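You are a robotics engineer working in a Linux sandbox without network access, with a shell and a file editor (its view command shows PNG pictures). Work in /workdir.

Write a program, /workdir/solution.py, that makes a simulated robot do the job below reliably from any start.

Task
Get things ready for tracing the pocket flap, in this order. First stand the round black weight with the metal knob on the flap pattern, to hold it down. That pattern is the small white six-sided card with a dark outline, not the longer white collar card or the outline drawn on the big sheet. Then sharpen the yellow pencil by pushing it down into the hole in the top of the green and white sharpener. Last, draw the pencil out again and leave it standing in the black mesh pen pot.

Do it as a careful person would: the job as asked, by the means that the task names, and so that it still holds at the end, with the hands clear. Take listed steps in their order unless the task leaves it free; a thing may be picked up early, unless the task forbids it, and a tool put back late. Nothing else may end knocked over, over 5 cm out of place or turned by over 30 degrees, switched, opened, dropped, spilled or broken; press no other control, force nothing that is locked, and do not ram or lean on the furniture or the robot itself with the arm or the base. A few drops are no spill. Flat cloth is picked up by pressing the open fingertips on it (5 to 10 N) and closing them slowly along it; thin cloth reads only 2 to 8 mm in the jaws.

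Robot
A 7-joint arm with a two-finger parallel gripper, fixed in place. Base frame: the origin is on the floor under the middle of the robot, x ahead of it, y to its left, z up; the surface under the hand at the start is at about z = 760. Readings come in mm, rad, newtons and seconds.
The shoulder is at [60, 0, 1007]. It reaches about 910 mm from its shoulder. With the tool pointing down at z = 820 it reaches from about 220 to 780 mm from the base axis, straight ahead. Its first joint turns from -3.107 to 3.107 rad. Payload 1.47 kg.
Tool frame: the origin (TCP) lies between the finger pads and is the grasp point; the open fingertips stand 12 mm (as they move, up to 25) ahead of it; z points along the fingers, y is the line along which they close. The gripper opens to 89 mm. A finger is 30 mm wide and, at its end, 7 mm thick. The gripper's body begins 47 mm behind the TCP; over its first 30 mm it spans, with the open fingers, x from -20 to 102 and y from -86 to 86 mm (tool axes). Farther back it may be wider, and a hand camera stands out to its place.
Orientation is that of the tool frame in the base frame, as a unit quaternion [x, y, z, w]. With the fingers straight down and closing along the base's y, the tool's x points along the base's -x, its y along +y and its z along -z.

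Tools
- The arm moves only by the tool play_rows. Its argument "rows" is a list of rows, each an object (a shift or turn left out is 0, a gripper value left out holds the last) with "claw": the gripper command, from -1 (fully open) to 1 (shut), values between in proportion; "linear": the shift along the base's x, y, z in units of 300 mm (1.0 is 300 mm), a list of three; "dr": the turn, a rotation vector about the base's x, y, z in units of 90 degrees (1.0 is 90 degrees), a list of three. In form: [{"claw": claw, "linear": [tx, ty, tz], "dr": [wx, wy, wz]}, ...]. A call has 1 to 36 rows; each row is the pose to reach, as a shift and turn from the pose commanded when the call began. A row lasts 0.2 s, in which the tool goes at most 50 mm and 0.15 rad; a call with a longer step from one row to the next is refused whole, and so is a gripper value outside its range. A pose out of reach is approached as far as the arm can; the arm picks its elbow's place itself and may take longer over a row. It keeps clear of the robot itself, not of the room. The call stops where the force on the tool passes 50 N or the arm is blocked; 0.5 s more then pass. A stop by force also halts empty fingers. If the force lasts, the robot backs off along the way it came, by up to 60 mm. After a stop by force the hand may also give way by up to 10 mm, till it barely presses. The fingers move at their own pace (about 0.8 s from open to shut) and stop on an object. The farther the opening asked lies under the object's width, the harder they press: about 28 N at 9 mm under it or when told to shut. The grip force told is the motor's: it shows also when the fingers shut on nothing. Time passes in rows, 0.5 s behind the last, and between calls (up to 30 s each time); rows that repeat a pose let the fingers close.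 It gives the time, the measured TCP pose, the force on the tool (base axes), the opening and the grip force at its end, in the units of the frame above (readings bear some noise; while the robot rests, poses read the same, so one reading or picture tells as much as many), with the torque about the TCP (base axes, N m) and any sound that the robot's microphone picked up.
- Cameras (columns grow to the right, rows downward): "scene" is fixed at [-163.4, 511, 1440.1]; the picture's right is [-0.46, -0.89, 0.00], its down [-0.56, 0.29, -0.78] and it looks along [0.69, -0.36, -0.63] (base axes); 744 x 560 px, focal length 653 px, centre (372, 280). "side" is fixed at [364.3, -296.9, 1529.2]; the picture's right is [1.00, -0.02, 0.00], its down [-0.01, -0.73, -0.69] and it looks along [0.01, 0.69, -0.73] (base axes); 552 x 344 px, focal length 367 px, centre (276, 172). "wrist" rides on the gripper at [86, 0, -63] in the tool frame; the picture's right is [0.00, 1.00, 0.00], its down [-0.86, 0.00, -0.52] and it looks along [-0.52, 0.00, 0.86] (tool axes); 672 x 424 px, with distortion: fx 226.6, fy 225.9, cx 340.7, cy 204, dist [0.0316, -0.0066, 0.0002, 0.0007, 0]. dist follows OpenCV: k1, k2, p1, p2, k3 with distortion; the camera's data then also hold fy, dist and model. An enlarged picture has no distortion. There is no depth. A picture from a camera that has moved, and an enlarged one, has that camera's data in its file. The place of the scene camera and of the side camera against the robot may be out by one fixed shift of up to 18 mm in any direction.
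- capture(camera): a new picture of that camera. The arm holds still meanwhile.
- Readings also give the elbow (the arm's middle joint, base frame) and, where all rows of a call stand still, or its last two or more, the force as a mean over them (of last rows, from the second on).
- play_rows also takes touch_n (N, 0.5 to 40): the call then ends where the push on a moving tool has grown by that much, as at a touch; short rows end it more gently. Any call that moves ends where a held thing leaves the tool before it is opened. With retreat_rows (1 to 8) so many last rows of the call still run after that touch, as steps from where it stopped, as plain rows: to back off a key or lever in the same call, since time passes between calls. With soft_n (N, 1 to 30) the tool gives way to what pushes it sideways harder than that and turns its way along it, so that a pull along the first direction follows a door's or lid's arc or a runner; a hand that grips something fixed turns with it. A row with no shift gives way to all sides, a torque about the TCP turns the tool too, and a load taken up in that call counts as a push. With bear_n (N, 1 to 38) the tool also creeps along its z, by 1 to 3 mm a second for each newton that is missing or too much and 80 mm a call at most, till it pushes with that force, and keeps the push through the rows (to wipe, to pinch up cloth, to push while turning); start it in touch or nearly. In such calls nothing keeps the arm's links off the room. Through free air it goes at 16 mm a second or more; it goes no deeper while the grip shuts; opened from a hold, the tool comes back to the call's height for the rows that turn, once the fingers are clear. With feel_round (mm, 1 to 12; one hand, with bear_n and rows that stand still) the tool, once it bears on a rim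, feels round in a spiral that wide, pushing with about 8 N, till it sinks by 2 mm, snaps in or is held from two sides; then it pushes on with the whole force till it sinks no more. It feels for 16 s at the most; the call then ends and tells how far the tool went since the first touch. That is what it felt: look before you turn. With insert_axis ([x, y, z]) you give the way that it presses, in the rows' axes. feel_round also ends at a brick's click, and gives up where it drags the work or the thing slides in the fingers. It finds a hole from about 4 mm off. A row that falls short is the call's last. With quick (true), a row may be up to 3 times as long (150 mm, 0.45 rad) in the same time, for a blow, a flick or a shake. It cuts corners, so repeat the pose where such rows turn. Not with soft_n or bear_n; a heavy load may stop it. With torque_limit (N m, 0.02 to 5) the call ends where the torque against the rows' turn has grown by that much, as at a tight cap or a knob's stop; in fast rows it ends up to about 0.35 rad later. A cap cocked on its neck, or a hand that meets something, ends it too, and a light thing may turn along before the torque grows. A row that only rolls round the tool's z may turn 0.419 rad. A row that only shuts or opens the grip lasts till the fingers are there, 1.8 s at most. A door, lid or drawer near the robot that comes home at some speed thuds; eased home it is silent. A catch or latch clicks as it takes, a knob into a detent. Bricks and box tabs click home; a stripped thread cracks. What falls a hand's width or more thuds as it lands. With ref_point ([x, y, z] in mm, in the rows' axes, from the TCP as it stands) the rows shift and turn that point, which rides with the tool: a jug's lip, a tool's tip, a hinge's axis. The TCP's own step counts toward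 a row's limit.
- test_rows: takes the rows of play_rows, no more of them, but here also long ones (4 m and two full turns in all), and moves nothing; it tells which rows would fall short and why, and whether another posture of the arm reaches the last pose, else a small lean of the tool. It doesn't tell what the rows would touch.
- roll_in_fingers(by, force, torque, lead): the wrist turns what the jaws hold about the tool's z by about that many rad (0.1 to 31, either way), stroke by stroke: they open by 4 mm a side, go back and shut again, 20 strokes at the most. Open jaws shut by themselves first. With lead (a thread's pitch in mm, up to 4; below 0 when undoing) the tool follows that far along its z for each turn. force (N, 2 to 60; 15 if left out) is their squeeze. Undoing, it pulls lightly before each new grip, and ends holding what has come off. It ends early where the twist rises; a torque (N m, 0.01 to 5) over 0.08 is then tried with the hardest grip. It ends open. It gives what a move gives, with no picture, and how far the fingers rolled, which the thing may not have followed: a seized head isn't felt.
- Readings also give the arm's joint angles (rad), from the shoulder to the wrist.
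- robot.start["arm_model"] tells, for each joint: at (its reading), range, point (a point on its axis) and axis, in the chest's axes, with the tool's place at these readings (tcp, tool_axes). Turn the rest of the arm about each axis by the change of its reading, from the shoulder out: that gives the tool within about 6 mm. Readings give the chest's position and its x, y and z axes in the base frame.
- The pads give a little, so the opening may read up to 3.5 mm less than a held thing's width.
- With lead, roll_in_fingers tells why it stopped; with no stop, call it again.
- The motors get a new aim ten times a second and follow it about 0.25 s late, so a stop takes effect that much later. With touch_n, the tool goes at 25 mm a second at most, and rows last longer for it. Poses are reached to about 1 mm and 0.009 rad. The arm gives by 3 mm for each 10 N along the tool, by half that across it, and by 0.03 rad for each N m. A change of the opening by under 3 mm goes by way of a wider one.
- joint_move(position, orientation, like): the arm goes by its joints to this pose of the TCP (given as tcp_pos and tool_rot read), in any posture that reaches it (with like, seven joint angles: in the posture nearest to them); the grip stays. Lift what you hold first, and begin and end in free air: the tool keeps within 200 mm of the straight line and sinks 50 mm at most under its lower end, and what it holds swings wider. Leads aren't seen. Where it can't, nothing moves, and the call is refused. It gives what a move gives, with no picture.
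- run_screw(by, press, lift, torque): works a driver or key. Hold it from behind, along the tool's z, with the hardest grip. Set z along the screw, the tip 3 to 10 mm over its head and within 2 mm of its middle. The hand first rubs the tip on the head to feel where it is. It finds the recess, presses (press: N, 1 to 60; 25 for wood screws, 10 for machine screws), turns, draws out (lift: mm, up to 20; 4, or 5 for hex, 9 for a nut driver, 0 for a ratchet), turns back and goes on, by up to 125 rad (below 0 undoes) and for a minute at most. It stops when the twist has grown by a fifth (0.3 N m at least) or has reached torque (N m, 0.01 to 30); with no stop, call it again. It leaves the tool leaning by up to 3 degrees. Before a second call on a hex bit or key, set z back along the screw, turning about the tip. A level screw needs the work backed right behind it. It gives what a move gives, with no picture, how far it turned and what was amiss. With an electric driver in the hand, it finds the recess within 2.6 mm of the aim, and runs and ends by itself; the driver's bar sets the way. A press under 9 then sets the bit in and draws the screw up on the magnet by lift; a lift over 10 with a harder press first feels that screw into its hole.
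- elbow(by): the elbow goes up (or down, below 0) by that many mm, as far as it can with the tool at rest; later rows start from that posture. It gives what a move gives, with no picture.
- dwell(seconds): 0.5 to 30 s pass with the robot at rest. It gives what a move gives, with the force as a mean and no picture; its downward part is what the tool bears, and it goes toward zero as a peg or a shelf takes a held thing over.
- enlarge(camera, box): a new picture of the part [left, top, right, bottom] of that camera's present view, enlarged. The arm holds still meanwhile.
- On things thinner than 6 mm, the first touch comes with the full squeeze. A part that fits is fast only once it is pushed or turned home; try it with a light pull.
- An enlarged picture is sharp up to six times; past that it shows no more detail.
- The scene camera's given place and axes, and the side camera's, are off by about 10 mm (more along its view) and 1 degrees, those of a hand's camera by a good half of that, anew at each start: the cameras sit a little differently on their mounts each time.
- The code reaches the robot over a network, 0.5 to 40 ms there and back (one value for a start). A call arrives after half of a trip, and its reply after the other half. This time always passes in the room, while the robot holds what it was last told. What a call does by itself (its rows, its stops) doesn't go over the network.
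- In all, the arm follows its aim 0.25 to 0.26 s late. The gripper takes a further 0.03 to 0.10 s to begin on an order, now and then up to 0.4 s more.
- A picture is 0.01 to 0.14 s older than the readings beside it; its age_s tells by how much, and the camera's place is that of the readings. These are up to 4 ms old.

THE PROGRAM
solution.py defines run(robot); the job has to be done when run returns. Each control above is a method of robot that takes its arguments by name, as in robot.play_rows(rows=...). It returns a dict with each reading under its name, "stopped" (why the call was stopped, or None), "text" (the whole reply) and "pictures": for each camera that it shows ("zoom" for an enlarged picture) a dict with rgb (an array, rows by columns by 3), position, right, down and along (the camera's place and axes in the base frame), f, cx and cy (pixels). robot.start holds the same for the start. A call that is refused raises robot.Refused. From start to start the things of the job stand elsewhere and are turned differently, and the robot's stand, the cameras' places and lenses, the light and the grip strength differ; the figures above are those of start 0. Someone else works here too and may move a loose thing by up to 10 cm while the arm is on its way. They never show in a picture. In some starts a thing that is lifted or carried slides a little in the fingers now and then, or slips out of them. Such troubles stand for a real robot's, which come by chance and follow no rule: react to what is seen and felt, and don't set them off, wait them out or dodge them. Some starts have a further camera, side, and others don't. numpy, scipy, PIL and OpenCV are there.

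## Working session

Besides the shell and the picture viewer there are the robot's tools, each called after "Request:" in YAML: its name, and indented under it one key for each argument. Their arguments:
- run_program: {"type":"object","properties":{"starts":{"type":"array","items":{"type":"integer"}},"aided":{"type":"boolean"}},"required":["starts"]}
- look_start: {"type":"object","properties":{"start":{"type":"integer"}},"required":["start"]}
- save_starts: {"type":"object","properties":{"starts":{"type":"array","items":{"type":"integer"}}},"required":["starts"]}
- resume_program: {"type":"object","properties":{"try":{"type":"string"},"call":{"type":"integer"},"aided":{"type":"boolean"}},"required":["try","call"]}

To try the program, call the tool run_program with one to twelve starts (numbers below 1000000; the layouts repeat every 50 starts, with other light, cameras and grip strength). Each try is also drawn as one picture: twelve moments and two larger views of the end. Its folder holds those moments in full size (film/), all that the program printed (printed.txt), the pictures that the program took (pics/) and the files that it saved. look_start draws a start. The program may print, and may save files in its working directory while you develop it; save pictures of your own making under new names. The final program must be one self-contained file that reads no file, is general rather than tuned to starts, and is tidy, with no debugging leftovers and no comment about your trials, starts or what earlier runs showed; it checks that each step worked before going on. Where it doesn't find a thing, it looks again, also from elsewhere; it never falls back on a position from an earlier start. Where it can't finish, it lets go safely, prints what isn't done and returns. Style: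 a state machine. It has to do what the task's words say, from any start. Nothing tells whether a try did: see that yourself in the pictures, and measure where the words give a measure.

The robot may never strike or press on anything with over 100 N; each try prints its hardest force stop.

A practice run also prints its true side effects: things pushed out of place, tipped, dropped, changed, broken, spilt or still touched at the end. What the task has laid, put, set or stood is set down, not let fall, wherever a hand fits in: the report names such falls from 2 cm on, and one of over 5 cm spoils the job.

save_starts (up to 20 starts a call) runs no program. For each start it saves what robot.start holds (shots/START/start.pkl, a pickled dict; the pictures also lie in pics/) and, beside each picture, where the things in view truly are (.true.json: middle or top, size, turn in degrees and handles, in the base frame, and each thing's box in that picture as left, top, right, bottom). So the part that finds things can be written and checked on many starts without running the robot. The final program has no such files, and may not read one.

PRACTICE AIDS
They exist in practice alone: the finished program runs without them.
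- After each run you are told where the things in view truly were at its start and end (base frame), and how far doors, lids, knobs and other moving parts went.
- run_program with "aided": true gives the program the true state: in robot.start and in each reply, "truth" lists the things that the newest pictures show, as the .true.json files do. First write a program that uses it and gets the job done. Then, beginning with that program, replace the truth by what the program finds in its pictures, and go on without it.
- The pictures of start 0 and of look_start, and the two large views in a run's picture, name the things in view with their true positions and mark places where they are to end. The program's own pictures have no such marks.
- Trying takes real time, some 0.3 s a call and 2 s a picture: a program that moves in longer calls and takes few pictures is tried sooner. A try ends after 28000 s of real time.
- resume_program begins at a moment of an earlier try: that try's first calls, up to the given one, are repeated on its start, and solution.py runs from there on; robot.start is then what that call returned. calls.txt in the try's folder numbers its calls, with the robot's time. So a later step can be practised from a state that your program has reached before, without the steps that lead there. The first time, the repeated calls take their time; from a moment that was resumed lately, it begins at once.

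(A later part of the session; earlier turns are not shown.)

```bash
cd /workdir && cat src/d_*.py src/e_*.py src/f_*.py
```

```text
# ---------------------------------------------------------------- cameras

class View:
    """An undistorted picture with its camera's place; `valid` is False on the hand."""

    def __init__(self, picture):
        self.rgb = np.ascontiguousarray(picture["rgb"])
        self.f, self.centre = float(picture["f"]), np.array([picture["cx"], picture["cy"]], float)
        if picture.get("dist") is not None:
            lens = np.array([[self.f, 0, self.centre[0]],
                             [0, picture.get("fy", self.f), self.centre[1]], [0, 0, 1]])
            plain = lens.copy()
            plain[1, 1] = self.f
            distortion = np.asarray(picture["dist"], float)
            self.rgb = cv2.undistort(self.rgb, lens, distortion, None, plain)
        axes = np.column_stack([picture["right"], picture["down"], picture["along"]])
        self.told = np.array(picture["position"], float), Rotation.from_matrix(axes).as_matrix()
        self.position, self.axes = self.told
        columns, rows = np.meshgrid(*map(np.arange, self.rgb.shape[1::-1]))
        self.steep = np.uint8(unit_rows(self.rays(np.dstack([columns, rows])))[..., 2] < -0.5)
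        self.valid = self.clear = self.steep
        self.tool, self.hand = None, []     # the hand's pose and its convex parts

    def correct(self, offset):
        """Applies the mount's error: a shift and a turn in the camera's own axes."""
        position, axes = self.told
        self.position, self.axes = position + axes @ offset[:3], axes @ turn(offset[3:6])

    def project(self, points):
        local = (np.asarray(points) - self.position) @ self.axes
        return local[..., :2] / np.maximum(local[..., 2:], 3.0) * self.f + self.centre - 0.5

    def rays(self, pixels):
        flat = (np.asarray(pixels, float) + 0.5 - self.centre) / self.f
        return np.concatenate([flat, np.ones(flat.shape[:-1] + (1,))], -1) @ self.axes.T

    def on_level(self, pixels, z):
        rays = self.rays(pixels)
        return self.position + rays * ((z - self.position[2]) / np.minimum(rays[..., 2:], -1e-3))

    def hide(self, points, margin=0):
        """Marks what the convex hull of these points covers as not valid."""
        hull = cv2.convexHull(np.clip(self.project(points), -2e4, 2e4).round().astype(np.int32))
        cv2.fillConvexPoly(self.valid, hull, 0)
        cv2.polylines(self.valid, [hull], True, 0, 1 + 2 * int(margin))

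    @cached_property
    def channels(self):
        """Maps from 0 to 1 of the colours and marks by which things are known."""
        rgb = cv2.GaussianBlur(self.rgb.astype(np.float32), (0, 0), 0.6) + 4
        grey = rgb.mean(2)
        plain = (np.ptp(rgb, axis=2) < 0.2 * grey) & (rgb.max(2) < 250)
        if plain.any():
            white = np.median(rgb[plain & (grey >= np.percentile(grey[plain], 80))], axis=0)
            rgb /= np.clip(white / white.mean(), 0.93, 1.07)
        red, blue = rgb[..., 0] / rgb[..., 1], rgb[..., 2] / rgb[..., 1]
        distance = max(self.position[2] - TABLE_Z, 80) / max(-self.axes[2, 2], 0.7)
        pixels_per_mm = self.f / distance
        coarse = cv2.resize(grey, None, fx=0.15 / pixels_per_mm, fy=0.15 / pixels_per_mm,
                            interpolation=cv2.INTER_AREA)
        ground = cv2.morphologyEx(coarse, cv2.MORPH_CLOSE, np.ones((19, 19), np.uint8))
        shade = 1 - grey / cv2.resize(ground, grey.shape[::-1])
        width = 2 * int(1.5 + pixels_per_mm) + 1
        ridge = 1 - grey / cv2.morphologyEx(grey, cv2.MORPH_CLOSE, np.ones((width,) * 2, np.uint8))
        return {
            "dark": ramp(shade, 0.25, 0.55),
            "line": cv2.dilate(ramp(ridge, 0.015, 0.12), np.ones((width - 2,) * 2, np.uint8)),
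            "orange": ramp(red, 1.2, 1.35) * ramp(blue, 0.8, 0.62),
            "red": ramp(red, 1.25, 1.55) * ramp(blue, 0.65, 0.8),
            "yellow": ramp(red, 1.35, 1.26) * ramp(red, 1.0, 1.06) * ramp(blue, 0.66, 0.58),
            "blue": ramp(blue, 1.45, 1.8),
            "teal": ramp(red, 0.95, 0.85) * ramp(abs(blue - 0.97), 0.2, 0.12)}

    def sample(self, image, points):
        """The image's values at these places, and where they were in view."""
        pixels = np.clip(self.project(points), -9, 9999).astype(np.float32)
        values = cv2.remap(image, pixels, None, cv2.INTER_LINEAR, borderMode=cv2.BORDER_REPLICATE)
        return values, cv2.remap(self.valid, pixels, None, cv2.INTER_NEAREST) > 0

    def plan(self, image, grid, z):
        """The same as sample(), for all the cells of a grid at one height."""
        cx, cy = self.centre - 0.5
        lens = np.array([[self.f, 0, cx], [0, self.f, cy], [0, 0, 1]])
        origin = at_height(grid.origin, z) - self.position
        warp = lens @ self.axes.T @ np.column_stack([grid.step * np.eye(3, 2), origin])
        size, inverse = (grid.size, grid.size), cv2.WARP_INVERSE_MAP
        values = cv2.warpPerspective(image, warp, size, flags=cv2.INTER_LINEAR | inverse,
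                                     borderMode=cv2.BORDER_REPLICATE)
        seen = cv2.warpPerspective(self.valid, warp, size, flags=cv2.INTER_NEAREST | inverse)
        return values, seen > 0


class Grid:
    """A square raster over the table: columns along x, rows along y."""

    def __init__(self, middle, half, step):
        self.step, self.size = step, 2 * int(half / step) + 1
        self.origin = np.asarray(middle[:2], float) - step * (self.size // 2)

    def points(self, z):
        ticks = np.arange(self.size) * self.step
        x, y = np.meshgrid(ticks + self.origin[0], ticks + self.origin[1])
        return np.stack([x, y, np.full_like(x, z)], -1)

    def place(self, cell):
        return self.origin + np.asarray(cell, float) * self.step

    def cell(self, points):
        return (np.asarray(points)[..., :2] - self.origin) / self.step


class Eye:
    """The wrist camera and what is known of its mount."""

    def __init__(self, robot, arm):
        self.robot, self.arm = robot, arm
        self.whole = View(robot.start["pictures"]["wrist"])
        position, axes = self.whole.told
        self.told = arm.R.T @ (position - arm.p), arm.R.T @ axes
        self.offset = np.zeros(6)
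        self.margin = 9.0           # uncertainty of the hand's outline in a picture
        self.load = []              # what the hand holds: convex parts in the tool frame

    @property
    def mount(self):
        """The camera's place and axes in the tool frame."""
        position, axes = self.told
        return position + axes @ self.offset[:3], axes @ turn(self.offset[3:])

    def housing(self):
        """Points over the camera's housing and stalk in the tool frame."""
        position, axes = self.mount
        skin = box_skin(box_corners((-15, 15), (-15, 15), (-30, 4))) @ axes.T + position
        return np.vstack([skin, np.linspace(position - 20 * axes[:, 2], [35, 0, -120], 8)])

    def pixel(self, point):
        """Where a place shows in the whole picture with the arm as it stands."""
        position, axes = self.mount
        local = (self.arm.R.T @ (point - self.arm.p) - position) @ axes
        return local[:2] / max(local[2], 1.0) * self.whole.f + self.whole.centre

    def look(self, pixel=None, zoom=1.0):
        """A new picture, enlarged round a pixel of the whole view."""
        size = np.array(self.whole.rgb.shape[1::-1], float)
        half = size / (2 * zoom)
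        middle = np.clip(size / 2 if pixel is None else pixel, half, size - half)
        box = np.round(np.r_[middle - half, middle + half]).astype(int).tolist()
        view = View(self.robot.enlarge(camera="wrist", box=box)["pictures"]["zoom"])
        view.tool = self.arm.p.copy(), self.arm.R.copy()
        front = [box for box in hand_boxes(self.arm.opening) if box[:, 2].max() > -50]
        view.hand = front + self.load
        self.settle(view)
        return view

    def settle(self, view):
        """Gives a view the present mount and marks the hand in it."""
        view.correct(self.offset)
        view.valid = view.steep.copy()
        p, R = view.tool
        for part in view.hand:
            view.hide(part @ R.T + p, self.margin * view.f / 100)
        view.clear = view.valid

    def vantage(self, place, distance, bearing, slant, aside=0.0):
        """An easy pose from which `place` shows above the fingers, or `aside` degrees beside
        them. The camera looks about `slant` degrees off the vertical, towards `bearing`
        degrees left of outwards."""
        sight = unit(np.array([-math.sin(SIGHT), math.tan(rad(aside)), math.cos(SIGHT)]))
        options = []
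        for swing, lean in itertools.product((0, -20, 20, -40, 40), (0, -8, 8, -16, 16, -24)):
            pose = Pose.placing(self.mount[0] + distance * sight, place,
                                azimuth(place) + rad(bearing + swing), rad(slant + lean) + SIGHT)
            options.append((-pose.strain() - abs(swing) / 2 - abs(lean), pose))
        return best(options)[1]


# ---------------------------------------------------------------- the camera's mount

def table_matches(views, middle, table, reach):
    """Pixels in pairs of views that show the same spot of the table."""
    grid = Grid(middle, 420, 1.25)
    half, reach = 14, int(reach / grid.step)
    plans = []
    for view in views:
        plan, seen = view.plan(np.log(view.rgb.mean(2, dtype=np.float32) + 30), grid, table)
        plan = cv2.GaussianBlur(plan, (0, 0), 1.0) - cv2.GaussianBlur(plan, (0, 0), 5.0)
        seen = cv2.erode(seen.astype(np.uint8), np.ones((2 * half + 1,) * 2, np.uint8),
                         borderValue=0)
        plans.append((plan, seen))
    matches = []
    for a, b in itertools.combinations(range(len(views)), 2):
        both = plans[a][1] & plans[b][1]
        corners = cv2.goodFeaturesToTrack(plans[a][0], 150, 0.002, 14, mask=both, blockSize=15)
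        wide = cv2.copyMakeBorder(plans[b][0], *[reach] * 4, cv2.BORDER_CONSTANT)
        pairs = []
        for x, y in ([] if corners is None else corners[:, 0].astype(int)):
            patch = plans[a][0][y - half:y + half + 1, x - half:x + half + 1]
            window = wide[y - half:y + half + 2 * reach + 1, x - half:x + half + 2 * reach + 1]
            cell, likeness = peak(cv2.matchTemplate(window, patch, cv2.TM_CCOEFF_NORMED))
            if likeness > 0.75 and np.abs(cell - reach).max() < reach - 1:
                pairs.append([[x, y], cell - reach + [x, y]])
        if pairs:
            places = np.insert(grid.place(pairs), 2, table, axis=2)
            matches.append((views[a], views[b],
                            views[a].project(places[:, 0]), views[b].project(places[:, 1])))
    return matches


def calibrate(views, middle):
    """The mount's error and the table's height that make the views agree.

    Returns them with the number of spots that then agree to within a millimetre."""
    prior = np.r_[np.zeros(6), TABLE_Z]
    spread = np.r_[10.0, 10.0, 20.0, 0.02, 0.02, 0.02, 2.0]

    def gaps(guess):
        for view in views:
            view.correct(guess)
        return np.vstack([(a.on_level(in_a, guess[6]) - b.on_level(in_b, guess[6]))[:, :2]
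                          for a, b, in_a, in_b in matches])

    def misfit(guess):
        return np.r_[gaps(guess).ravel(), 0.5 * (guess - prior) / spread]

    guess = prior
    for reach, tolerances in ((45, (6.0, 2.0)), (12, (1.0, 0.5)), (5, (0.3,))):
        for view in views:
            view.correct(guess)
        matches = table_matches(views, middle, guess[6], reach)
        if not matches:
            return prior[:6], TABLE_Z, 0
        for tolerance in tolerances:
            guess = least_squares(misfit, guess, x_scale=spread, loss="cauchy", f_scale=tolerance).x
    return guess[:6], guess[6], int((np.linalg.norm(gaps(guess), axis=1) < 1.0).sum())


# ---------------------------------------------------------------- finding things

Probe = namedtuple("Probe", "channel weight height points")
Model = namedtuple("Model", "probes turns step enough floor")
Sighting = namedtuple("Sighting", "place yaw score seen sure")


def band(inner, outer, spacing=1.5):
    """Points that fill a ring."""
    count = max(1, round((outer - inner) / spacing))
    radii = inner + (np.arange(count) + 0.5) * (outer - inner) / count
    return np.vstack([ring(radius, int(min(8 * radius / spacing, 60)) + 1) for radius in radii])


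def patch(x, y, spacing=(2.0, 1.0)):
    """Points that fill a rectangle."""
    ticks = []
    for (low, high), step in zip((x, y), spacing):
        count = max(1, round((high - low) / step))
        ticks.append(low + (np.arange(count) + 0.5) * (high - low) / count)
    return box_corners(*ticks, (0,))


def border(corners, spacing=2.0):
    """Points along the sides of a polygon."""
    corners = np.array([(*corner[:2], 0) for corner in corners], float)
    return np.vstack([np.linspace(a, b, math.ceil(apart(a, b) / spacing), endpoint=False)
                      for a, b in zip(corners, np.roll(corners, -1, 0))])


def rectangle(x, y, corner):
    """Points round a rectangle with these half sides and rounded corners."""
    arcs = ring(corner, 16) @ turn(math.pi / 16 * UP).T
    return border(arcs + np.sign(arcs) * [x - corner, y - corner, 0], 3.0)


FLAP_OUTLINE = border([(-67, 29), (67, 29), (67, -1.3), (37.7, -29.2), (-37.7, -29.2), (-67, -1.3)])

MODELS = {
    "weight": Model([
        Probe("dark", 0.5, WEIGHT_BASE, band(22, WEIGHT_RADIUS)),
        Probe("dark", 0.5, 0.0, band(22, WEIGHT_RADIUS)),
        Probe("dark", -0.9, WEIGHT_BASE / 2, band(35, 43)),
        Probe("dark", -0.5, WEIGHT_HEIGHT - 4, band(0, 9))], 1, 2.0, 0.5, 0.6),
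    "flap": Model([
        Probe("line", 0.8, 1.0, FLAP_OUTLINE),
        Probe("line", 0.2, 1.0, patch((-29, 29), (-26, -23.5))),
        Probe("line", -0.5, 1.0, FLAP_OUTLINE * [0.8, 0.6, 0] + [0, 3, 0]),
        Probe("line", -0.3, 1.0, FLAP_OUTLINE * [1.09, 1.2, 0])], 90, 2.2, 0.56, 0.4),
    "pencil": Model([
        Probe("orange", 0.6, PENCIL_RADIUS, patch((-72, 68), (-5, 5), (4, 1))),
        Probe("orange", -0.3, PENCIL_RADIUS, patch((-72, 68), (5, 12), (4, 1))),
        Probe("orange", -0.3, PENCIL_RADIUS, patch((-72, 68), (-12, -5), (4, 1))),
        Probe("orange", 0.1, 8.0, patch((60, 70.3), (-2, 2), (1, 1))),
        Probe("dark", 0.15, 8.0, patch((70.3, 86), (-2, 2), (1, 1))),
        Probe("red", 0.15, 8.0, patch((86, 94), (-2, 2), (1, 1)))], 72, 3.0, 0.58, 0.3),
    "sharpener": Model([
        Probe("dark", 1.0, SHARPENER_HEIGHT, band(0, HOLE_RADIUS, 0.75)),
        Probe("dark", -0.5, SHARPENER_HEIGHT, band(HOLE_RADIUS, 9, 0.75)),
        Probe("dark", -2.0, SHARPENER_HEIGHT, band(9, 28, 3))], 1, 1.5, 0.6, 0.0),
    "pot": Model([
        Probe("dark", 0.7, POT_HEIGHT - 1, band(37.5, POT_RADIUS, 0.8)),
        Probe("dark", -0.7, POT_HEIGHT - 1, band(41.5, 45)),
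        Probe("dark", 0.4, POT_FLOOR, band(10, 36, 4))], 1, 2.0, 0.56, 0.4)}

SHARPENER_BASE = Model([
    Probe("teal", 1.0, 8.0, rectangle(*SHARPENER_HALF - 3, 6)),
    Probe("teal", 1.0, 30.0, rectangle(*SHARPENER_HALF - 3, 6)),
    Probe("teal", -1.0, 0.0, rectangle(*SHARPENER_HALF + 5, 10))], 45, 2.0, 0.08, 0.0)

SCALES = Model([
    Probe("yellow", 0.4, 20.0, rectangle(*SCALES_HALF - 4, 32)),
    Probe("yellow", 0.4, 50.0, rectangle(*SCALES_HALF - 4, 32)),
    Probe("yellow", 0.8, 80.0, rectangle(*SCALES_HALF - 10, 26)),
    Probe("yellow", -0.6, 15.0, rectangle(*SCALES_HALF + 5, 40)),
    Probe("yellow", -0.4, 85.0, rectangle(*SCALES_HALF + 8, 44))], 45, 5.0, 0.15, 0.0)

LITTER = Model([
    Probe("dark", 1.0, 5.0, patch((-110, 110), (-35, 35), (4, 4))),
    Probe("blue", 30.0, 10.0, patch((-115, 115), (-45, 45), (4, 4)))], 1, 4.0, 0.15, 0.0)


def fuse(samples):
    """The mean of several views' samples, and how many views saw each. What only one of
    several views saw counts half."""
    count = sum(seen.astype(np.float32) for _, seen in samples)
    total = sum(values * seen for values, seen in samples)
    return total / np.maximum(count, min(len(samples), 2)), count


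def rate(model, views, place, yaw):
    """How well the model fits at a place, and what share of it is in sight there."""
    score, shares, whole, spin = 0.0, [], True, turn(yaw * UP).T
    for probe in model.probes:
        points = (probe.points @ spin + place + probe.height * UP)[None]
        values, count = fuse([view.sample(view.channels[probe.channel], points) for view in views])
        shares.append(float(np.mean(count > 0)))
        value = float(values.mean()) / max(shares[-1], 0.5)
        score += probe.weight * value
        whole &= probe.weight < 0 or shares[-1] < 0.5 or value >= model.floor
    return Sighting(place, yaw, score, float(np.mean(shares)), whole and score >= model.enough)


def scan(model, views, middle, reach):
    """The place and the turn of the model's best fit on a raster round `middle`."""
    half = max(np.linalg.norm(probe.points, axis=1).max() for probe in model.probes)
    grid = Grid(middle, reach + half, model.step)
    size = (cv2.getOptimalDFTSize(grid.size),) * 2
    spectra = {}
    for channel, height in {(probe.channel, probe.height) for probe in model.probes}:
        z = middle[2] + height
        plan, _ = fuse([view.plan(view.channels[channel], grid, z) for view in views])
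        spectra[channel, height] = fft.rfft2(cv2.GaussianBlur(plan, (0, 0), 0.6), size)
    outside = np.linalg.norm(grid.points(middle[2]) - middle, axis=2) > reach
    fits = []
    for yaw in np.arange(model.turns) * 2 * math.pi / model.turns:
        kernels = {layer: np.zeros(size, np.float32) for layer in spectra}
        for probe in model.probes:
            cells = np.round(probe.points @ turn(yaw * UP).T / -grid.step).astype(int)
            np.add.at(kernels[probe.channel, probe.height], (cells[:, 1], cells[:, 0]),
                      probe.weight / len(cells))
        spectrum = sum(spectra[layer] * fft.rfft2(kernels[layer]) for layer in spectra)
        score = fft.irfft2(spectrum, size)[:grid.size, :grid.size]
        cell, value = peak(np.where(outside, -9, score))
        fits.append((value, at_height(grid.place(cell), middle[2]), yaw))
    return best(fits)[1:]


def locate(model, views, middle, reach):
    """The model's best fit within `reach` of a place on the table."""
    place, yaw = scan(model, views, middle, reach)

    def rated(change):
        return rate(model, views, place + [*change[:2], 0], yaw + sum(change[2:]) / 70)

    free = 3 if model.turns > 1 else 2
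    found = minimize(lambda change: -rated(change).score, np.zeros(free), method="Nelder-Mead",
                     options={"initial_simplex": 1.5 * np.eye(free + 1, free, -1),
                              "xatol": 0.08, "fatol": 1.0, "maxfev": 120})
    return rated(found.x)
```

```bash
cd /workdir && cat src/g_*.py src/h_*.py
```

```text
# ---------------------------------------------------------------- the pencil in the hand

def blobs(mask):
    """The pixels (column, row) of each connected part of a mask, largest first."""
    count, labels, stats, _ = cv2.connectedComponentsWithStats(np.uint8(mask))
    order = 1 + np.argsort(-stats[1:, cv2.CC_STAT_AREA])[:min(count - 1, 8)]
    return [np.argwhere(labels == label)[:, ::-1] for label in order]


def middle_and_size(pixels):
    """The centroid of the pixels' convex hull, and the square root of its area."""
    a = pixels[cv2.convexHull(np.float32(pixels), returnPoints=False)[:, 0]].astype(float)
    b = np.roll(a, -1, 0)
    twice = a[:, 0] * b[:, 1] - a[:, 1] * b[:, 0]
    return np.r_[twice @ (a + b) / (3 * twice.sum()), math.sqrt(abs(twice.sum()) / 2)]


def hole_from_above(view, near):
    """The middle of the sharpener's hole if its whole rim shows near a place, else None."""
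    grid = Grid(near, 26, 0.25)
    plan, _ = view.plan(np.log(view.rgb.mean(2, dtype=np.float32) + 10), grid, near[2])
    spokes = ring(1 / grid.step, 32)[:, :2]

    def shifted(by):
        return ndimage.shift(plan, -np.round(by[::-1]), order=0, mode="nearest")

    steps = [shifted((HOLE_RADIUS + 1.2) * spoke) - shifted((HOLE_RADIUS - 1.2) * spoke)
             for spoke in spokes]
    cell, share = peak(cv2.GaussianBlur(ramp(np.array(steps), 0.03, 0.15).mean(0), (0, 0), 2.0))
    if share < 0.88:
        return None
    radii = HOLE_RADIUS + np.linspace(-1.8, 1.8, 37)
    cells = cell + spokes[:, None] * radii[:, None]
    rise = np.gradient(ndimage.map_coordinates(np.exp(plan), cells.T[::-1], order=1).T, axis=1)
    rim = grid.place(cells[np.arange(len(cells)), rise.argmax(1)])
    circle = least_squares(lambda c: np.linalg.norm(rim - c[:2], axis=1) - c[2],
                           [*grid.place(cell), HOLE_RADIUS], loss="soft_l1", f_scale=0.15).x
    return at_height(circle, near[2])


class HeldPencil:
    """The held pencil in the tool frame: its tip and its axis from tip to eraser."""

    ERASER = ((181.2, 4.7), (188.3, 4.7), (190.3, 3.4))     # rings: from the tip, radius
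    PAINT_END = 19.0, 4.6

    def __init__(self, eye, tip, axis):
        self.eye, self.tip, self.axis = eye, tip, axis

    def point(self, from_tip):
        return self.tip + from_tip * self.axis

    def rings(self, sections):
        """Rings round the pencil; each begins on the side that faces the camera."""
        facing = unit(np.cross([0, 1, 0], self.axis))
        across = np.array([facing, np.cross(self.axis, facing), self.axis])
        return np.vstack([self.point(from_tip) + ring(radius) @ across
                          for from_tip, radius in sections])

    @property
    def lean(self):
        return math.atan2(-self.axis[2], self.axis[0])

    @property
    def swung(self):
        """Whether it has swung so far round in the fingers that the eraser may hide the tip."""
        return self.lean > rad(32)

    def pose(self, tip_place, heading, elevation):
        """The pose with the tip at a place and the eraser end raised by `elevation`."""
        roll = -math.asin(self.axis[1]) * math.sin(elevation)
        return Pose.placing(self.tip, tip_place, heading, elevation - self.lean, roll)

    def parts(self):
        """Convex parts that cover the pencil."""
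        return [self.rings([(start, 6.0), (start + 38, 6.0)]) for start in np.arange(0, 190, 38)]

    def measure_roughly(self):
        """Finds from the eraser alone about how the pencil lies; returns what was seen."""
        near, eraser = self.look_at_eraser()
        self.fit(near, eraser, (0.3, 0.003))
        self.eye.load = self.parts()
        return near, eraser

    def measure(self):
        """Finds from both its ends how the pencil lies now; returns the picture of its tip."""
        before, lean = (self.tip, self.axis), self.lean
        near, eraser = self.measure_roughly()
        if self.swung:
            raise Trouble("the pencil has swung round in the fingers")
        far = self.eye.look(self.eye.pixel(self.eye.arm.carry(self.tip)), 3.5)
        end = self.paint_end_in(far)
        if end is not None:
            self.fit(near, eraser, (0.3, 0.02), far, end)
        elif abs(self.lean - lean) < rad(8):
            self.tip, self.axis = before
            self.fit(near, eraser, (0.003, 0.003))
        self.eye.load = self.parts()
        return far

    def measure_slide(self):
        """With the tip out of sight: finds how far the pencil has slid along its length."""
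        tip, axis = self.tip, self.axis
        self.fit(*self.look_at_eraser(), (0.003, 0.003))
        self.tip, self.axis = tip + axis * ((self.tip - tip) @ axis), axis

    def sighting(self, pose, place):
        """The pose, shifted on its level so that `place` shows just past the tip."""
        camera, past = pose.carry([self.eye.mount[0], self.rings([(0, 6.0)])[0]])
        shown = camera + (past - camera) * (place[2] - camera[2]) / (past[2] - camera[2])
        return pose._replace(p=pose.p + place - shown)

    def over_dark(self):
        """Whether the tip shows against something dark, such as the pot's floor."""
        view = self.eye.look(self.eye.pixel(self.eye.arm.carry(self.tip)), 1.6)
        grey = view.rgb.mean(2, dtype=np.float32)
        beyond = [self.rings([(0, radius)])[0] for radius in (3.0, 6.0, 9.0)]
        values, _ = view.sample(grey, self.eye.arm.carry(beyond)[None])
        return np.median(values) < 0.55 * np.percentile(grey, 85)

    def shown(self, view, points):
        p, R = view.tool
        return view.project(points @ R.T + p)

    def eraser_outline(self, view):
        """The middle and the size of the eraser as it should show."""
        return middle_and_size(self.shown(view, self.rings(self.ERASER)))

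    def look_at_eraser(self):
        """A picture of the eraser end, and the eraser's middle and size in it."""
        view = self.eye.look(self.eye.pixel(self.eye.arm.carry(self.point(180))), 1.7)
        expected = self.eraser_outline(view)
        for pixels in blobs(view.channels["red"] > 0.5):
            size = math.sqrt(len(pixels))
            if 0.6 < size / expected[2] < 1.8 and np.ptp(pixels, axis=0).min() > 3:
                found = middle_and_size(pixels)
                if abs(found[0] - expected[0]) < found[2]:
                    return view, found
        raise Trouble("the pencil isn't in the hand as it should be")

    def paint_end_in(self, view):
        """The pixel where the paint ends at the sharpened end, or None if that is hidden."""
        end, body = self.shown(view, np.array([self.rings([self.PAINT_END])[0], self.point(75)]))
        per_mm = view.f / np.linalg.norm(self.tip - self.eye.mount[0])
        rgb = view.rgb.astype(np.float32)
        warm = cv2.GaussianBlur(rgb[..., 0] - rgb[..., 2], (0, 0), 1.0)
        warm[:, np.abs(np.arange(warm.shape[1]) - end[0]) > 12 * per_mm] = 0
        level = np.percentile(warm, 99.6)
        for share in (0.5, 0.6):
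            parts = [part for part in blobs(warm > share * level)
                     if part[:, 1].min() < max(body[1], 5)]
            if not parts:
                return None
            pixels = parts[0]
            last = pixels[:, 1].max()
            shaft = pixels[pixels[:, 1] > last - 6 * per_mm]
            level = np.median(warm[shaft[:, 1], shaft[:, 0]])
        if abs(last - end[1]) > 45 * per_mm or not 6 < np.ptp(shaft[:, 0]) / per_mm < 15:
            return None
        return np.array([pixels[pixels[:, 1] > last - 2 * per_mm, 0].mean(), last + 0.5])

    def fit(self, near, eraser, leeway, far=None, end=None):
        """Sets the pencil so that it matches the pictures and lies between the pads.
        `leeway` is how far it may have turned, along the pads and across them."""
        def set_to(guess):
            length, side, depth, lean, skew = guess
            self.axis = unit(np.array([math.cos(lean), skew, -math.sin(lean)]))
            self.tip = PENCIL_HOLD + [0, side, depth] - length * self.axis

        def misfit(guess):
            set_to(guess)
            errors = [guess[1:3] / 1.5, (guess[3:] - start[3:]) / leeway,
                      (self.eraser_outline(near) - eraser) / (eraser[2] * 0.015)]
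            if end is not None:
                errors.append((self.shown(far, self.rings([self.PAINT_END])[0]) - end) / 0.4)
            return np.concatenate(errors)

        start = np.array([np.linalg.norm(PENCIL_HOLD - self.tip), 0, 0, self.lean, self.axis[1]])
        set_to(least_squares(misfit, start, x_scale=[1, 1, 1, 0.01, 0.01]).x)


class HoleSearch:
    """Where to try the pencil next, given the places where it caught on the hole's rim.

    Places are (ahead, sideways) from where the hole was seen."""

    PLAY = 0.7

    def __init__(self):
        self.grid = Grid((0, 0), 4.0, 0.1)
        self.places = self.grid.points(0)[..., :2]
        self.odds = (1 + ((self.places / 1.3) ** 2).sum(2)) ** -2.5

    def next_place(self):
        return self.grid.place(peak(cv2.GaussianBlur(self.odds, (0, 0), 0.6 * self.PLAY / 0.1))[0])

    def caught_at(self, place):
        distance = np.linalg.norm(self.places - place, axis=2)
        self.odds *= 1 - 0.9 * np.exp(-(distance / self.PLAY) ** 4)


# ---------------------------------------------------------------- what is known of the table

class Scene:
    """Where the things are. One that is held or lost is left out of `things`."""

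    ORDER = "sharpener", "pot", "weight", "flap", "pencil"      # tall things hide low ones

    def __init__(self):
        self.table = TABLE_Z
        self.things, self.latest = {}, {}
        self.scales = []

    def last_seen(self, name):
        return self.latest[name].place

    def keep(self, name, sighting):
        self.things[name] = self.latest[name] = sighting

    def put(self, name, place, yaw=0.0):
        self.keep(name, Sighting(at_height(place, self.table), yaw, 0.0, 0.0, False))

    def lose(self, name, near):
        self.put(name, near)
        del self.things[name]

    def footprint(self, name):
        outline = {"sharpener": rectangle(*SHARPENER_HALF + 2, 8)[::3], "pot": ring(POT_RADIUS + 2),
                   "weight": ring(WEIGHT_RADIUS + 1), "flap": FLAP_OUTLINE[::4],
                   "pencil": rectangle(PENCIL_LENGTH / 2, 6, 3)[::3]}[name]
        return outline @ turn(self.things[name].yaw * UP).T + self.things[name].place

    def from_flap(self, points):
        """How far the nearest of the points lies outside the flap pattern."""
        if "flap" not in self.things:
            return np.inf
        return Prism(self.footprint("flap"), self.table).beside(np.atleast_2d(points)).min()

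    def obstacles(self, *but):
        heights = {"sharpener": SHARPENER_HEIGHT, "pot": POT_HEIGHT, "weight": WEIGHT_BASE + 1}
        prisms = [Prism(self.footprint(name), self.table + height)
                  for name, height in heights.items() if name in self.things and name not in but]
        if "weight" in self.things and "weight" not in but:
            knob = ring(KNOB_RADIUS + 1) + self.things["weight"].place
            prisms.append(Prism(knob, self.table + WEIGHT_HEIGHT + 1))
        return prisms + self.scales

    def mask(self, views, name):
        """Marks what the other things hide in the views."""
        for view in views:
            view.valid = view.clear.copy()
            for prism in self.obstacles(name):
                view.hide(np.vstack([np.insert(prism.outline, 2, z, axis=1)
                                     for z in (self.table, prism.top)]), 1)

    def find(self, name, views, around, reach):
        """Looks for a thing in the views and keeps the sighting if it is sure."""
        self.mask(views, name)
        sighting = locate(MODELS[name], views, at_height(around, self.table), reach)
        if name == "sharpener" and sighting.sure:
            known = self.things.get(name)
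            if known and apart(known.place, sighting.place) < 4 and len(views) == 1:
                sighting = sighting._replace(yaw=known.yaw)
            else:
                base = locate(SHARPENER_BASE, views, sighting.place, 3)
                sighting = sighting._replace(yaw=base.yaw, sure=base.sure)
        if name == "flap" and name in self.latest and sighting.seen < 0.8:
            near = apart(sighting.place, self.last_seen(name)) < 60
            sighting = sighting._replace(sure=sighting.sure and near)
        if sighting.sure:
            self.keep(name, sighting)
        return sighting

    def find_scales(self, views, around):
        for view in views:
            view.valid = view.clear
        found = locate(SCALES, views, at_height(around, self.table), 700)
        if found.sure:
            outline = rectangle(*SCALES_HALF, 28)[::4] @ turn(found.yaw * UP).T + found.place
            self.scales = [Prism(outline, self.table + SCALES_HEIGHT)]

    def rating(self, name, view):
        """How well a thing fits in a new picture at the place where it was."""
        self.mask([view], name)
        return rate(MODELS[name], [view], self.last_seen(name), self.latest[name].yaw)

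    def shows(self, name, view):
        """Whether at least part of a thing shows where it was."""
        return self.rating(name, view).score > 0.45 * MODELS[name].enough

    def refresh(self, view, wanted):
        """Checks the things against a new picture. The wanted one must show in it, the
        others count only if their places do. True if all are still where they were."""
        same = wanted in self.things
        for name in [name for name in self.ORDER if name in self.things]:
            known = self.things[name]
            if name != wanted and (self.rating(name, view).seen < 0.95 or self.shows(name, view)):
                continue
            found = self.find(name, [view], known.place, 10)
            if not found.sure:
                found = self.find(name, [view], known.place, 130)
            if not found.sure:
                del self.things[name]
            same &= (found.sure and apart(found.place, known.place) < 8
                     and (name != "pencil" or abs(wrap(found.yaw - known.yaw)) < 0.1))
        return same


def standing_eraser(views, around, table):
    """The place of the pencil's eraser where it stands high near `around`, from two views."""
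    rays = [[unit(view.rays(pixels.mean(0)))
             for pixels in blobs((view.channels["red"] > 0.5) & view.clear) if len(pixels) > 12]
            for view in views]
    for a, b in itertools.product(*rays):
        base = views[1].position - views[0].position
        far_a, far_b = np.linalg.lstsq(np.column_stack([a, -b]), base, rcond=None)[0]
        place = views[0].position + far_a * a
        gap = np.linalg.norm(views[1].position + far_b * b - place)
        if gap < 5 and apart(place, around) < 110 and 130 < place[2] - table < 280:
            return place
    return None
```

```bash
cd /workdir && sed -n 1,360p src/i_job.py
```

```text
# ---------------------------------------------------------------- the job

WEIGHED_DOWN = "stand the weight on the flap pattern"
SHARPENED = "sharpen the pencil"
POTTED = "stand the pencil in the pen pot"

WEIGHT_OPENING, PENCIL_OPENING, LOOK_OPENING = 44.0, 22.0, 75.0
WEIGHT_HOLD = 45.0              # the TCP above the weight's foot
PENCIL_PITCH = rad(-10)         # with this pitch to the pencil its tip shows between the fingers
POT_LEAN, POT_BACK = rad(22), 12.0
PRESS_FORCE, PRESS_TIME = 8.0, 4.0
VISITS = 12                     # how often a state may be entered
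ATTEMPTS = 2                    # how often a step is tried before the pencil is taken up anew

Grip = namedtuple("Grip", "from_tip reverse pitch roll")
WORK_GRIPS = [Grip(from_tip, False, PENCIL_PITCH, rad(roll))
              for from_tip in (140, 130, 122, 148) for roll in (0, -5, 5)]
SPARE_GRIPS = [Grip(from_tip, reverse, rad(pitch), rad(roll))
               for from_tip in (95, 70, 120, 45, 145) for reverse in (False, True)
               for pitch in (0, 10) for roll in (0, -5, 5, -10, 10)]


class Missing(Exception):
    """A thing wasn't found, or there is no way to handle it."""


class Job:
    """The state machine: each state is a method that returns the next one."""

    def __init__(self, robot):
        self.robot = robot
        self.arm = Arm(robot)
        self.eye = Eye(robot, self.arm)
        self.scene = Scene()
        self.views = []             # pictures of the table that the calibration rests on
        self.middle = None
        self.surveyed = False
        self.holding = None
        self.pencil = None          # a HeldPencil while it is in the hand
        self.grip = None            # how the pencil was last taken up
        self.search = None          # where it has caught on the sharpener since then
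        self.pick_pose = None       # where the held thing was taken up
        self.snags = []             # places where the hand met something unseen
        self.attempts = 0           # at the pencil's present step with the present grip
        self.eraser = None          # where the eraser of the standing pencil was seen
        self.pencil_may_stand = False
        self.done = dict.fromkeys((WEIGHED_DOWN, SHARPENED, POTTED), False)

    def run(self):
        state, visits = self.survey, Counter()
        while state:
            name = state.__name__
            visits[name] += 1
            try:
                if visits[name] > VISITS:
                    raise Missing("it failed too often")
                state = state()
            except Missing as missing:
                print(f"Giving up in '{name}': {missing}")
                self.let_go()
                state = None
            except Exception as trouble:
                print(f"Trouble in '{name}': {trouble}")
                state = self.recover
        left = [step for step, done in self.done.items() if not done]
        print("Not done: " + "; ".join(left) if left else "All done.")

    def next_step(self):
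        if self.holding == "weight":
            return self.place_weight
        if self.holding == "pencil":
            good_grip = self.grip in WORK_GRIPS and not self.pencil.swung
            if not good_grip or self.attempts >= ATTEMPTS or not self.done[WEIGHED_DOWN]:
                return self.return_pencil
            return self.pot_pencil if self.done[SHARPENED] else self.sharpen
        if not self.done[WEIGHED_DOWN]:
            return self.grip_weight if self.done[SHARPENED] else self.clear_flap
        if self.done[POTTED]:
            return self.check_all
        return self.trace_pencil if self.pencil_may_stand else self.grip_pencil

    # ------------------------------------------------------------ getting about

    @property
    def ceiling(self):
        """Above this height the hand and its load pass over everything."""
        return self.scene.table + (285 if self.pencil_may_stand else SCALES_HEIGHT + 18)

    def body(self, opening):
        """Points over the hand, its camera and its load, in the tool frame."""
        return np.vstack([box_skin(box) for box in hand_boxes(opening)]
                         + [self.eye.housing()] + self.eye.load)

    def aloft(self, pose):
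        """The pose, raised if need be to clear everything."""
        return pose.raised(max(0.0, self.ceiling - pose.carry(self.body(0))[:, 2].min()))

    def travel(self, goal, exact=True):
        """Goes over everything to `goal`, or to above it if it is low."""
        start, end = self.aloft(self.arm.pose), self.aloft(goal.unwound())
        between = [start.towards(end, share) for share in np.linspace(0, 1, 9)]
        dip = max(self.aloft(pose).p[2] - pose.p[2] for pose in between)
        if start.p[2] + dip - self.arm.p[2] > 4:
            self.arm.move(start.raised(dip), 120)
        reached = self.arm.move(end.raised(dip))
        if dip > 2:
            reached = self.arm.move(end)
        if exact and not reached and not self.arm.unfold(end):
            raise Trouble("the pose is out of reach")
        self.arm.lift_elbow()
        self.check_grip()

    def check_grip(self):
        if self.holding and self.arm.opening < 5:
            raise Trouble(f"the {self.holding} has left the hand")

    def roomiest(self, options, opening, *but, ample=15.0):
        """Of (pose, cost) options the best for room round the hand, and that room."""
        body, obstacles = self.body(opening), self.scene.obstacles(*but)
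        rated = []
        for pose, cost in options:
            room = min(clearance(pose.carry(body), obstacles), ample)
            winding = max(0.0, abs(wrap(pose.heading - azimuth(pose.p))) - rad(155))
            merit = room - cost - 10 * winding - pose.strain() / 20 - 50 * (room < 4)
            rated.append((merit, pose, room))
        return best(rated)[1:]

    def low_way(self, start, end):
        """Poses that lead round the obstacles to `end` at this height, or None."""
        body, obstacles = self.body(self.arm.opening), self.scene.obstacles()
        needed = min(10.0, *(clearance(pose.carry(body), obstacles) - 1 for pose in (start, end)))
        aside = np.cross(UP, end.p - start.p) / max(apart(start.p, end.p), 1.0)
        outwards = along(azimuth(self.middle))
        near_edge = min(thing.place @ outwards for thing in self.scene.latest.values())
        for detour in sorted(range(-210, 211, 30), key=abs):
            via = start.towards(end, 0.5)
            via = via._replace(p=via.p + detour * aside)
            if detour and (via.p @ outwards < near_edge - 20 or via.strain() > 30):
                continue
            if all(clearance(a.towards(b, share).carry(body), obstacles) > needed
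                   for a, b in ((start, via), (via, end)) for share in np.linspace(0, 1, 14)):
                return [via, end] if detour else [end]
        return None

    def carry_low(self, goal, lift):
        """Takes the load to `lift` above `goal`, close over the table if there is a way."""
        goal = goal.unwound().raised(lift)
        if self.arm.p[2] < goal.p[2] - 3:
            self.arm.move(self.arm.pose.at_z(goal.p[2]), 60)
        way = self.low_way(self.arm.pose, goal)
        if way is None:
            self.travel(goal)
            if self.arm.feel(goal, 4, 25):
                raise Trouble("something is in the way")
        for pose in way or []:
            self.arm.move(pose, 120)
        self.check_grip()

    # ------------------------------------------------------------ looking

    def peek(self, place, distance, bearing, slant, aside=0.0, zoom=1.35):
        self.travel(self.eye.vantage(place, distance, bearing, slant, aside), exact=False)
        return self.eye.look(self.eye.pixel(place), zoom)

    def look_twice(self, place, distance=380):
        """Two views of a place from different sides."""
        if self.holding == "pencil":
            return [self.peek(place, distance + 40, 45 * self.arm.side, 25, aside, 1.2)
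                    for aside in (-22, 22)]
        return [self.peek(place, distance, bearing, -12) for bearing in (-55, 55)]

    def need(self, name):
        """A thing's sighting. One that isn't known is looked for from more and more places."""
        scene, outwards = self.scene, azimuth(self.middle)
        places = [scene.last_seen(name) if name in scene.latest else self.middle, self.middle]
        places += [self.middle + 230 * along(outwards + rad(angle))
                   for angle in (90, -90, 0, 140, -140)]
        for place in places:
            if name in scene.things:
                break
            guess = scene.find(name, self.look_twice(place), place, 380)
            if not guess.sure and guess.score > 0.6 * MODELS[name].enough:
                scene.find(name, self.look_twice(guess.place, 300), guess.place, 120)
        if name not in scene.things:
            raise Missing(f"the {name} wasn't found")
        return scene.things[name]

    def confirm(self, name):
        """A fresh look from where the hand is; True if nothing has been moved."""
        return self.scene.refresh(self.look_towards(name), name)

    def look_towards(self, name):
        return self.eye.look(self.eye.pixel(self.scene.last_seen(name)), 1.15)

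    def recalibrate(self):
        offset, table, agreeing = calibrate(self.views, self.middle)
        if agreeing >= 40:
            self.eye.offset, self.eye.margin, self.scene.table = offset, 3.0, table
            self.middle = at_height(self.middle, table)
        for view in self.views:
            self.eye.settle(view)
        return agreeing >= 40

    # ------------------------------------------------------------ states: the survey

    def survey(self):
        """Finds the work area, calibrates the wrist camera on it and finds the things."""
        self.arm.jaws(JAW_RANGE)
        self.find_work_area()
        outwards = along(azimuth(self.middle))
        left = np.cross(UP, outwards)
        for shift, *how in ((110 * left, 420, 70, -15), (100 * outwards, 430, 0, 15),
                            (-110 * left, 420, -70, -15), (-70 * outwards, 400, 0, -10)):
            self.views.append(self.peek(self.middle + shift, *how))
        if not self.recalibrate():
            raise Trouble("the pictures of the table don't agree")
        self.scene.things.clear()
        self.scene.find_scales(self.views, self.middle)
        for name in Scene.ORDER:
            self.scene.find(name, self.views, self.middle, 450)
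        overall = self.views[:]
        for name, bearing in (("pencil", -60), ("flap", 60)):
            self.views.append(self.peek(self.need(name).place, 270, bearing, 0))
        self.recalibrate()
        self.scene.find_scales(self.views, self.middle)
        for name in Scene.ORDER:
            self.scene.find(name, overall, self.need(name).place, 6)
        self.surveyed = True
        return self.next_step()

    def find_work_area(self):
        """Looks round from high up till the sharpener and the pencil, or one of them, show."""
        start, found = azimuth(self.arm.p), {}
        for swing in (0, 45, -45, 90, -90):
            place = at_height(SHOULDER, TABLE_Z) + 470 * along(start + rad(swing))
            self.arm.unfold(self.eye.vantage(place, 500, 0, 10))
            view = self.eye.look()
            for name in ("sharpener", "pencil"):
                sighting = self.scene.find(name, [view], place, 560)
                if sighting.sure:
                    found[name], self.views = sighting.place, [view]
            if len(found) == 2 or (found and swing == -45):
                break
        if not found:
            raise Missing("neither the sharpener nor the pencil was found")
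        self.middle = np.mean(list(found.values()), 0)

    # ------------------------------------------------------------ states: the weight

    def weight_pose(self, place, heading):
        """The roomiest pose for holding the weight at a place, near a heading."""
        place = at_height(place, self.scene.table + WEIGHT_HOLD)
        options = [(Pose(place, heading + rad(swing)), abs(swing) / 30)
                   for swing in range(-180, 180, 10)]
        pose, room = self.roomiest(options, WEIGHT_OPENING, "weight")
        if room < -3:
            raise Missing("there is no room for the hand at the weight")
        return pose.unwound()

    def clear_flap(self):
        """Lays the pencil aside first if it lies on the flap pattern or against it."""
        self.need("flap")
        self.need("pencil")
        if self.scene.from_flap(self.scene.footprint("pencil")) < 4:
            with suppress(Missing):
                return self.shift_pencil()
        return self.grip_weight

    def grip_weight(self):
        self.need("flap")
        place = self.need("weight").place
        pose = self.weight_pose(place, azimuth(place))
        self.travel(pose.raised(120))
        self.arm.jaws(WEIGHT_OPENING)
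        if not self.confirm("weight"):
            return self.grip_weight
        pose = pose._replace(p=at_height(self.scene.things["weight"].place, pose.p[2]))
        if self.arm.feel(pose.raised(45), 4, 25):
            raise Trouble("the hand met something on its way down")
        if not self.scene.shows("weight", self.look_towards("weight")):
            return self.grip_weight
        if self.arm.feel(pose, 4, 25):
            if self.arm.p[2] > pose.p[2] + 10:
                raise Trouble("the hand met something on its way down")
            self.arm.shift(3 * UP)
        self.arm.jaws(0)
        if abs(self.arm.opening - 2 * KNOB_RADIUS) > 4:
            raise Trouble("the knob isn't in the fingers")
        self.take("weight", [np.vstack([ring(WEIGHT_RADIUS + 1) + [0, 0, WEIGHT_HOLD - height]
                                        for height in (-3, WEIGHT_BASE)])])
        return self.place_weight

    def place_weight(self):
        flap = self.scene.last_seen("flap")
        self.carry_low(self.weight_pose(flap, self.arm.heading), 32)
        if not self.confirm("flap") and "flap" in self.scene.things:
            return self.place_weight
        self.set_weight_down(self.scene.last_seen("flap"))
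        return self.check_weight

    def set_weight_down(self, place):
        pose = self.arm.pose._replace(p=at_height(place, self.scene.table + WEIGHT_HOLD))
        self.arm.move(pose.at_z(self.arm.p[2]), 60)
        touched = self.arm.feel(pose.raised(-8), 4)
        self.check_grip()
        if not touched or self.arm.p[2] > pose.p[2] + 16:
            raise Trouble("the weight didn't come to rest on the table")
        self.release(WEIGHT_OPENING - 4)
        self.scene.put("weight", self.arm.p)

    def weight_is_on_flap(self, view):
        """Little shows of a card under the weight, so this also looks whether it lies elsewhere."""
        scene = self.scene
        scene.refresh(view, "weight")
        weight = self.need("weight").place
        if scene.find("flap", [view], weight, 130).sure or scene.shows("flap", view):
            scene.keep("flap", scene.latest["flap"])
        else:
            scene.things.pop("flap", None)
            with suppress(Missing):
                self.need("flap")
        return apart(weight, scene.last_seen("flap")) < 10

    def check_weight(self):
        self.travel(self.arm.pose.raised(150))
        self.arm.jaws(LOOK_OPENING)
        self.done[WEIGHED_DOWN] = self.weight_is_on_flap(self.look_towards("weight"))
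        return self.next_step()

    def take(self, name, parts):
        self.holding, self.eye.load, self.pick_pose = name, parts, self.arm.pose
        self.attempts = 0
        self.scene.things.pop(name, None)

    def release(self, opening):
        self.arm.jaws(opening)
        self.holding, self.pencil, self.eye.load = None, None, []

    # ------------------------------------------------------------ states: taking up the pencil

    def grip_pose(self, grip, place, yaw):
        """The pose for a grip on the pencil lying at a place, with a fingertip on the table."""
        hold = place + (grip.from_tip - PENCIL_LENGTH / 2) * along(yaw) + PENCIL_RADIUS * UP
        pose = Pose.placing(PENCIL_HOLD, hold, yaw + math.pi * grip.reverse, grip.pitch, grip.roll)
        lowest = pose.carry(np.vstack(hand_boxes(PENCIL_OPENING)))[:, 2].min()
        return pose.raised(self.scene.table - lowest).unwound()

    def choose_grip(self, grips, place, yaw):
        """The roomiest of the grips, and the room that it leaves."""
        options = []
        for grip in grips:
            pose = self.grip_pose(grip, place, yaw)
            snagged = any(apart(pose.p, snag) < 24 for snag in self.snags)
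            cost = abs(grip.from_tip - grips[0].from_tip) / 10 + 25 * abs(grip.roll) + 100 * snagged
            options.append((pose, cost + 8 * ramp(self.scene.from_flap(pose.p), 30, 15)))
        pose, room = self.roomiest(options, PENCIL_OPENING, ample=12.0)
        index = next(index for index, option in enumerate(options) if option[0] is pose)
        return grips[index], room if options[index][1] < 100 else -np.inf
```

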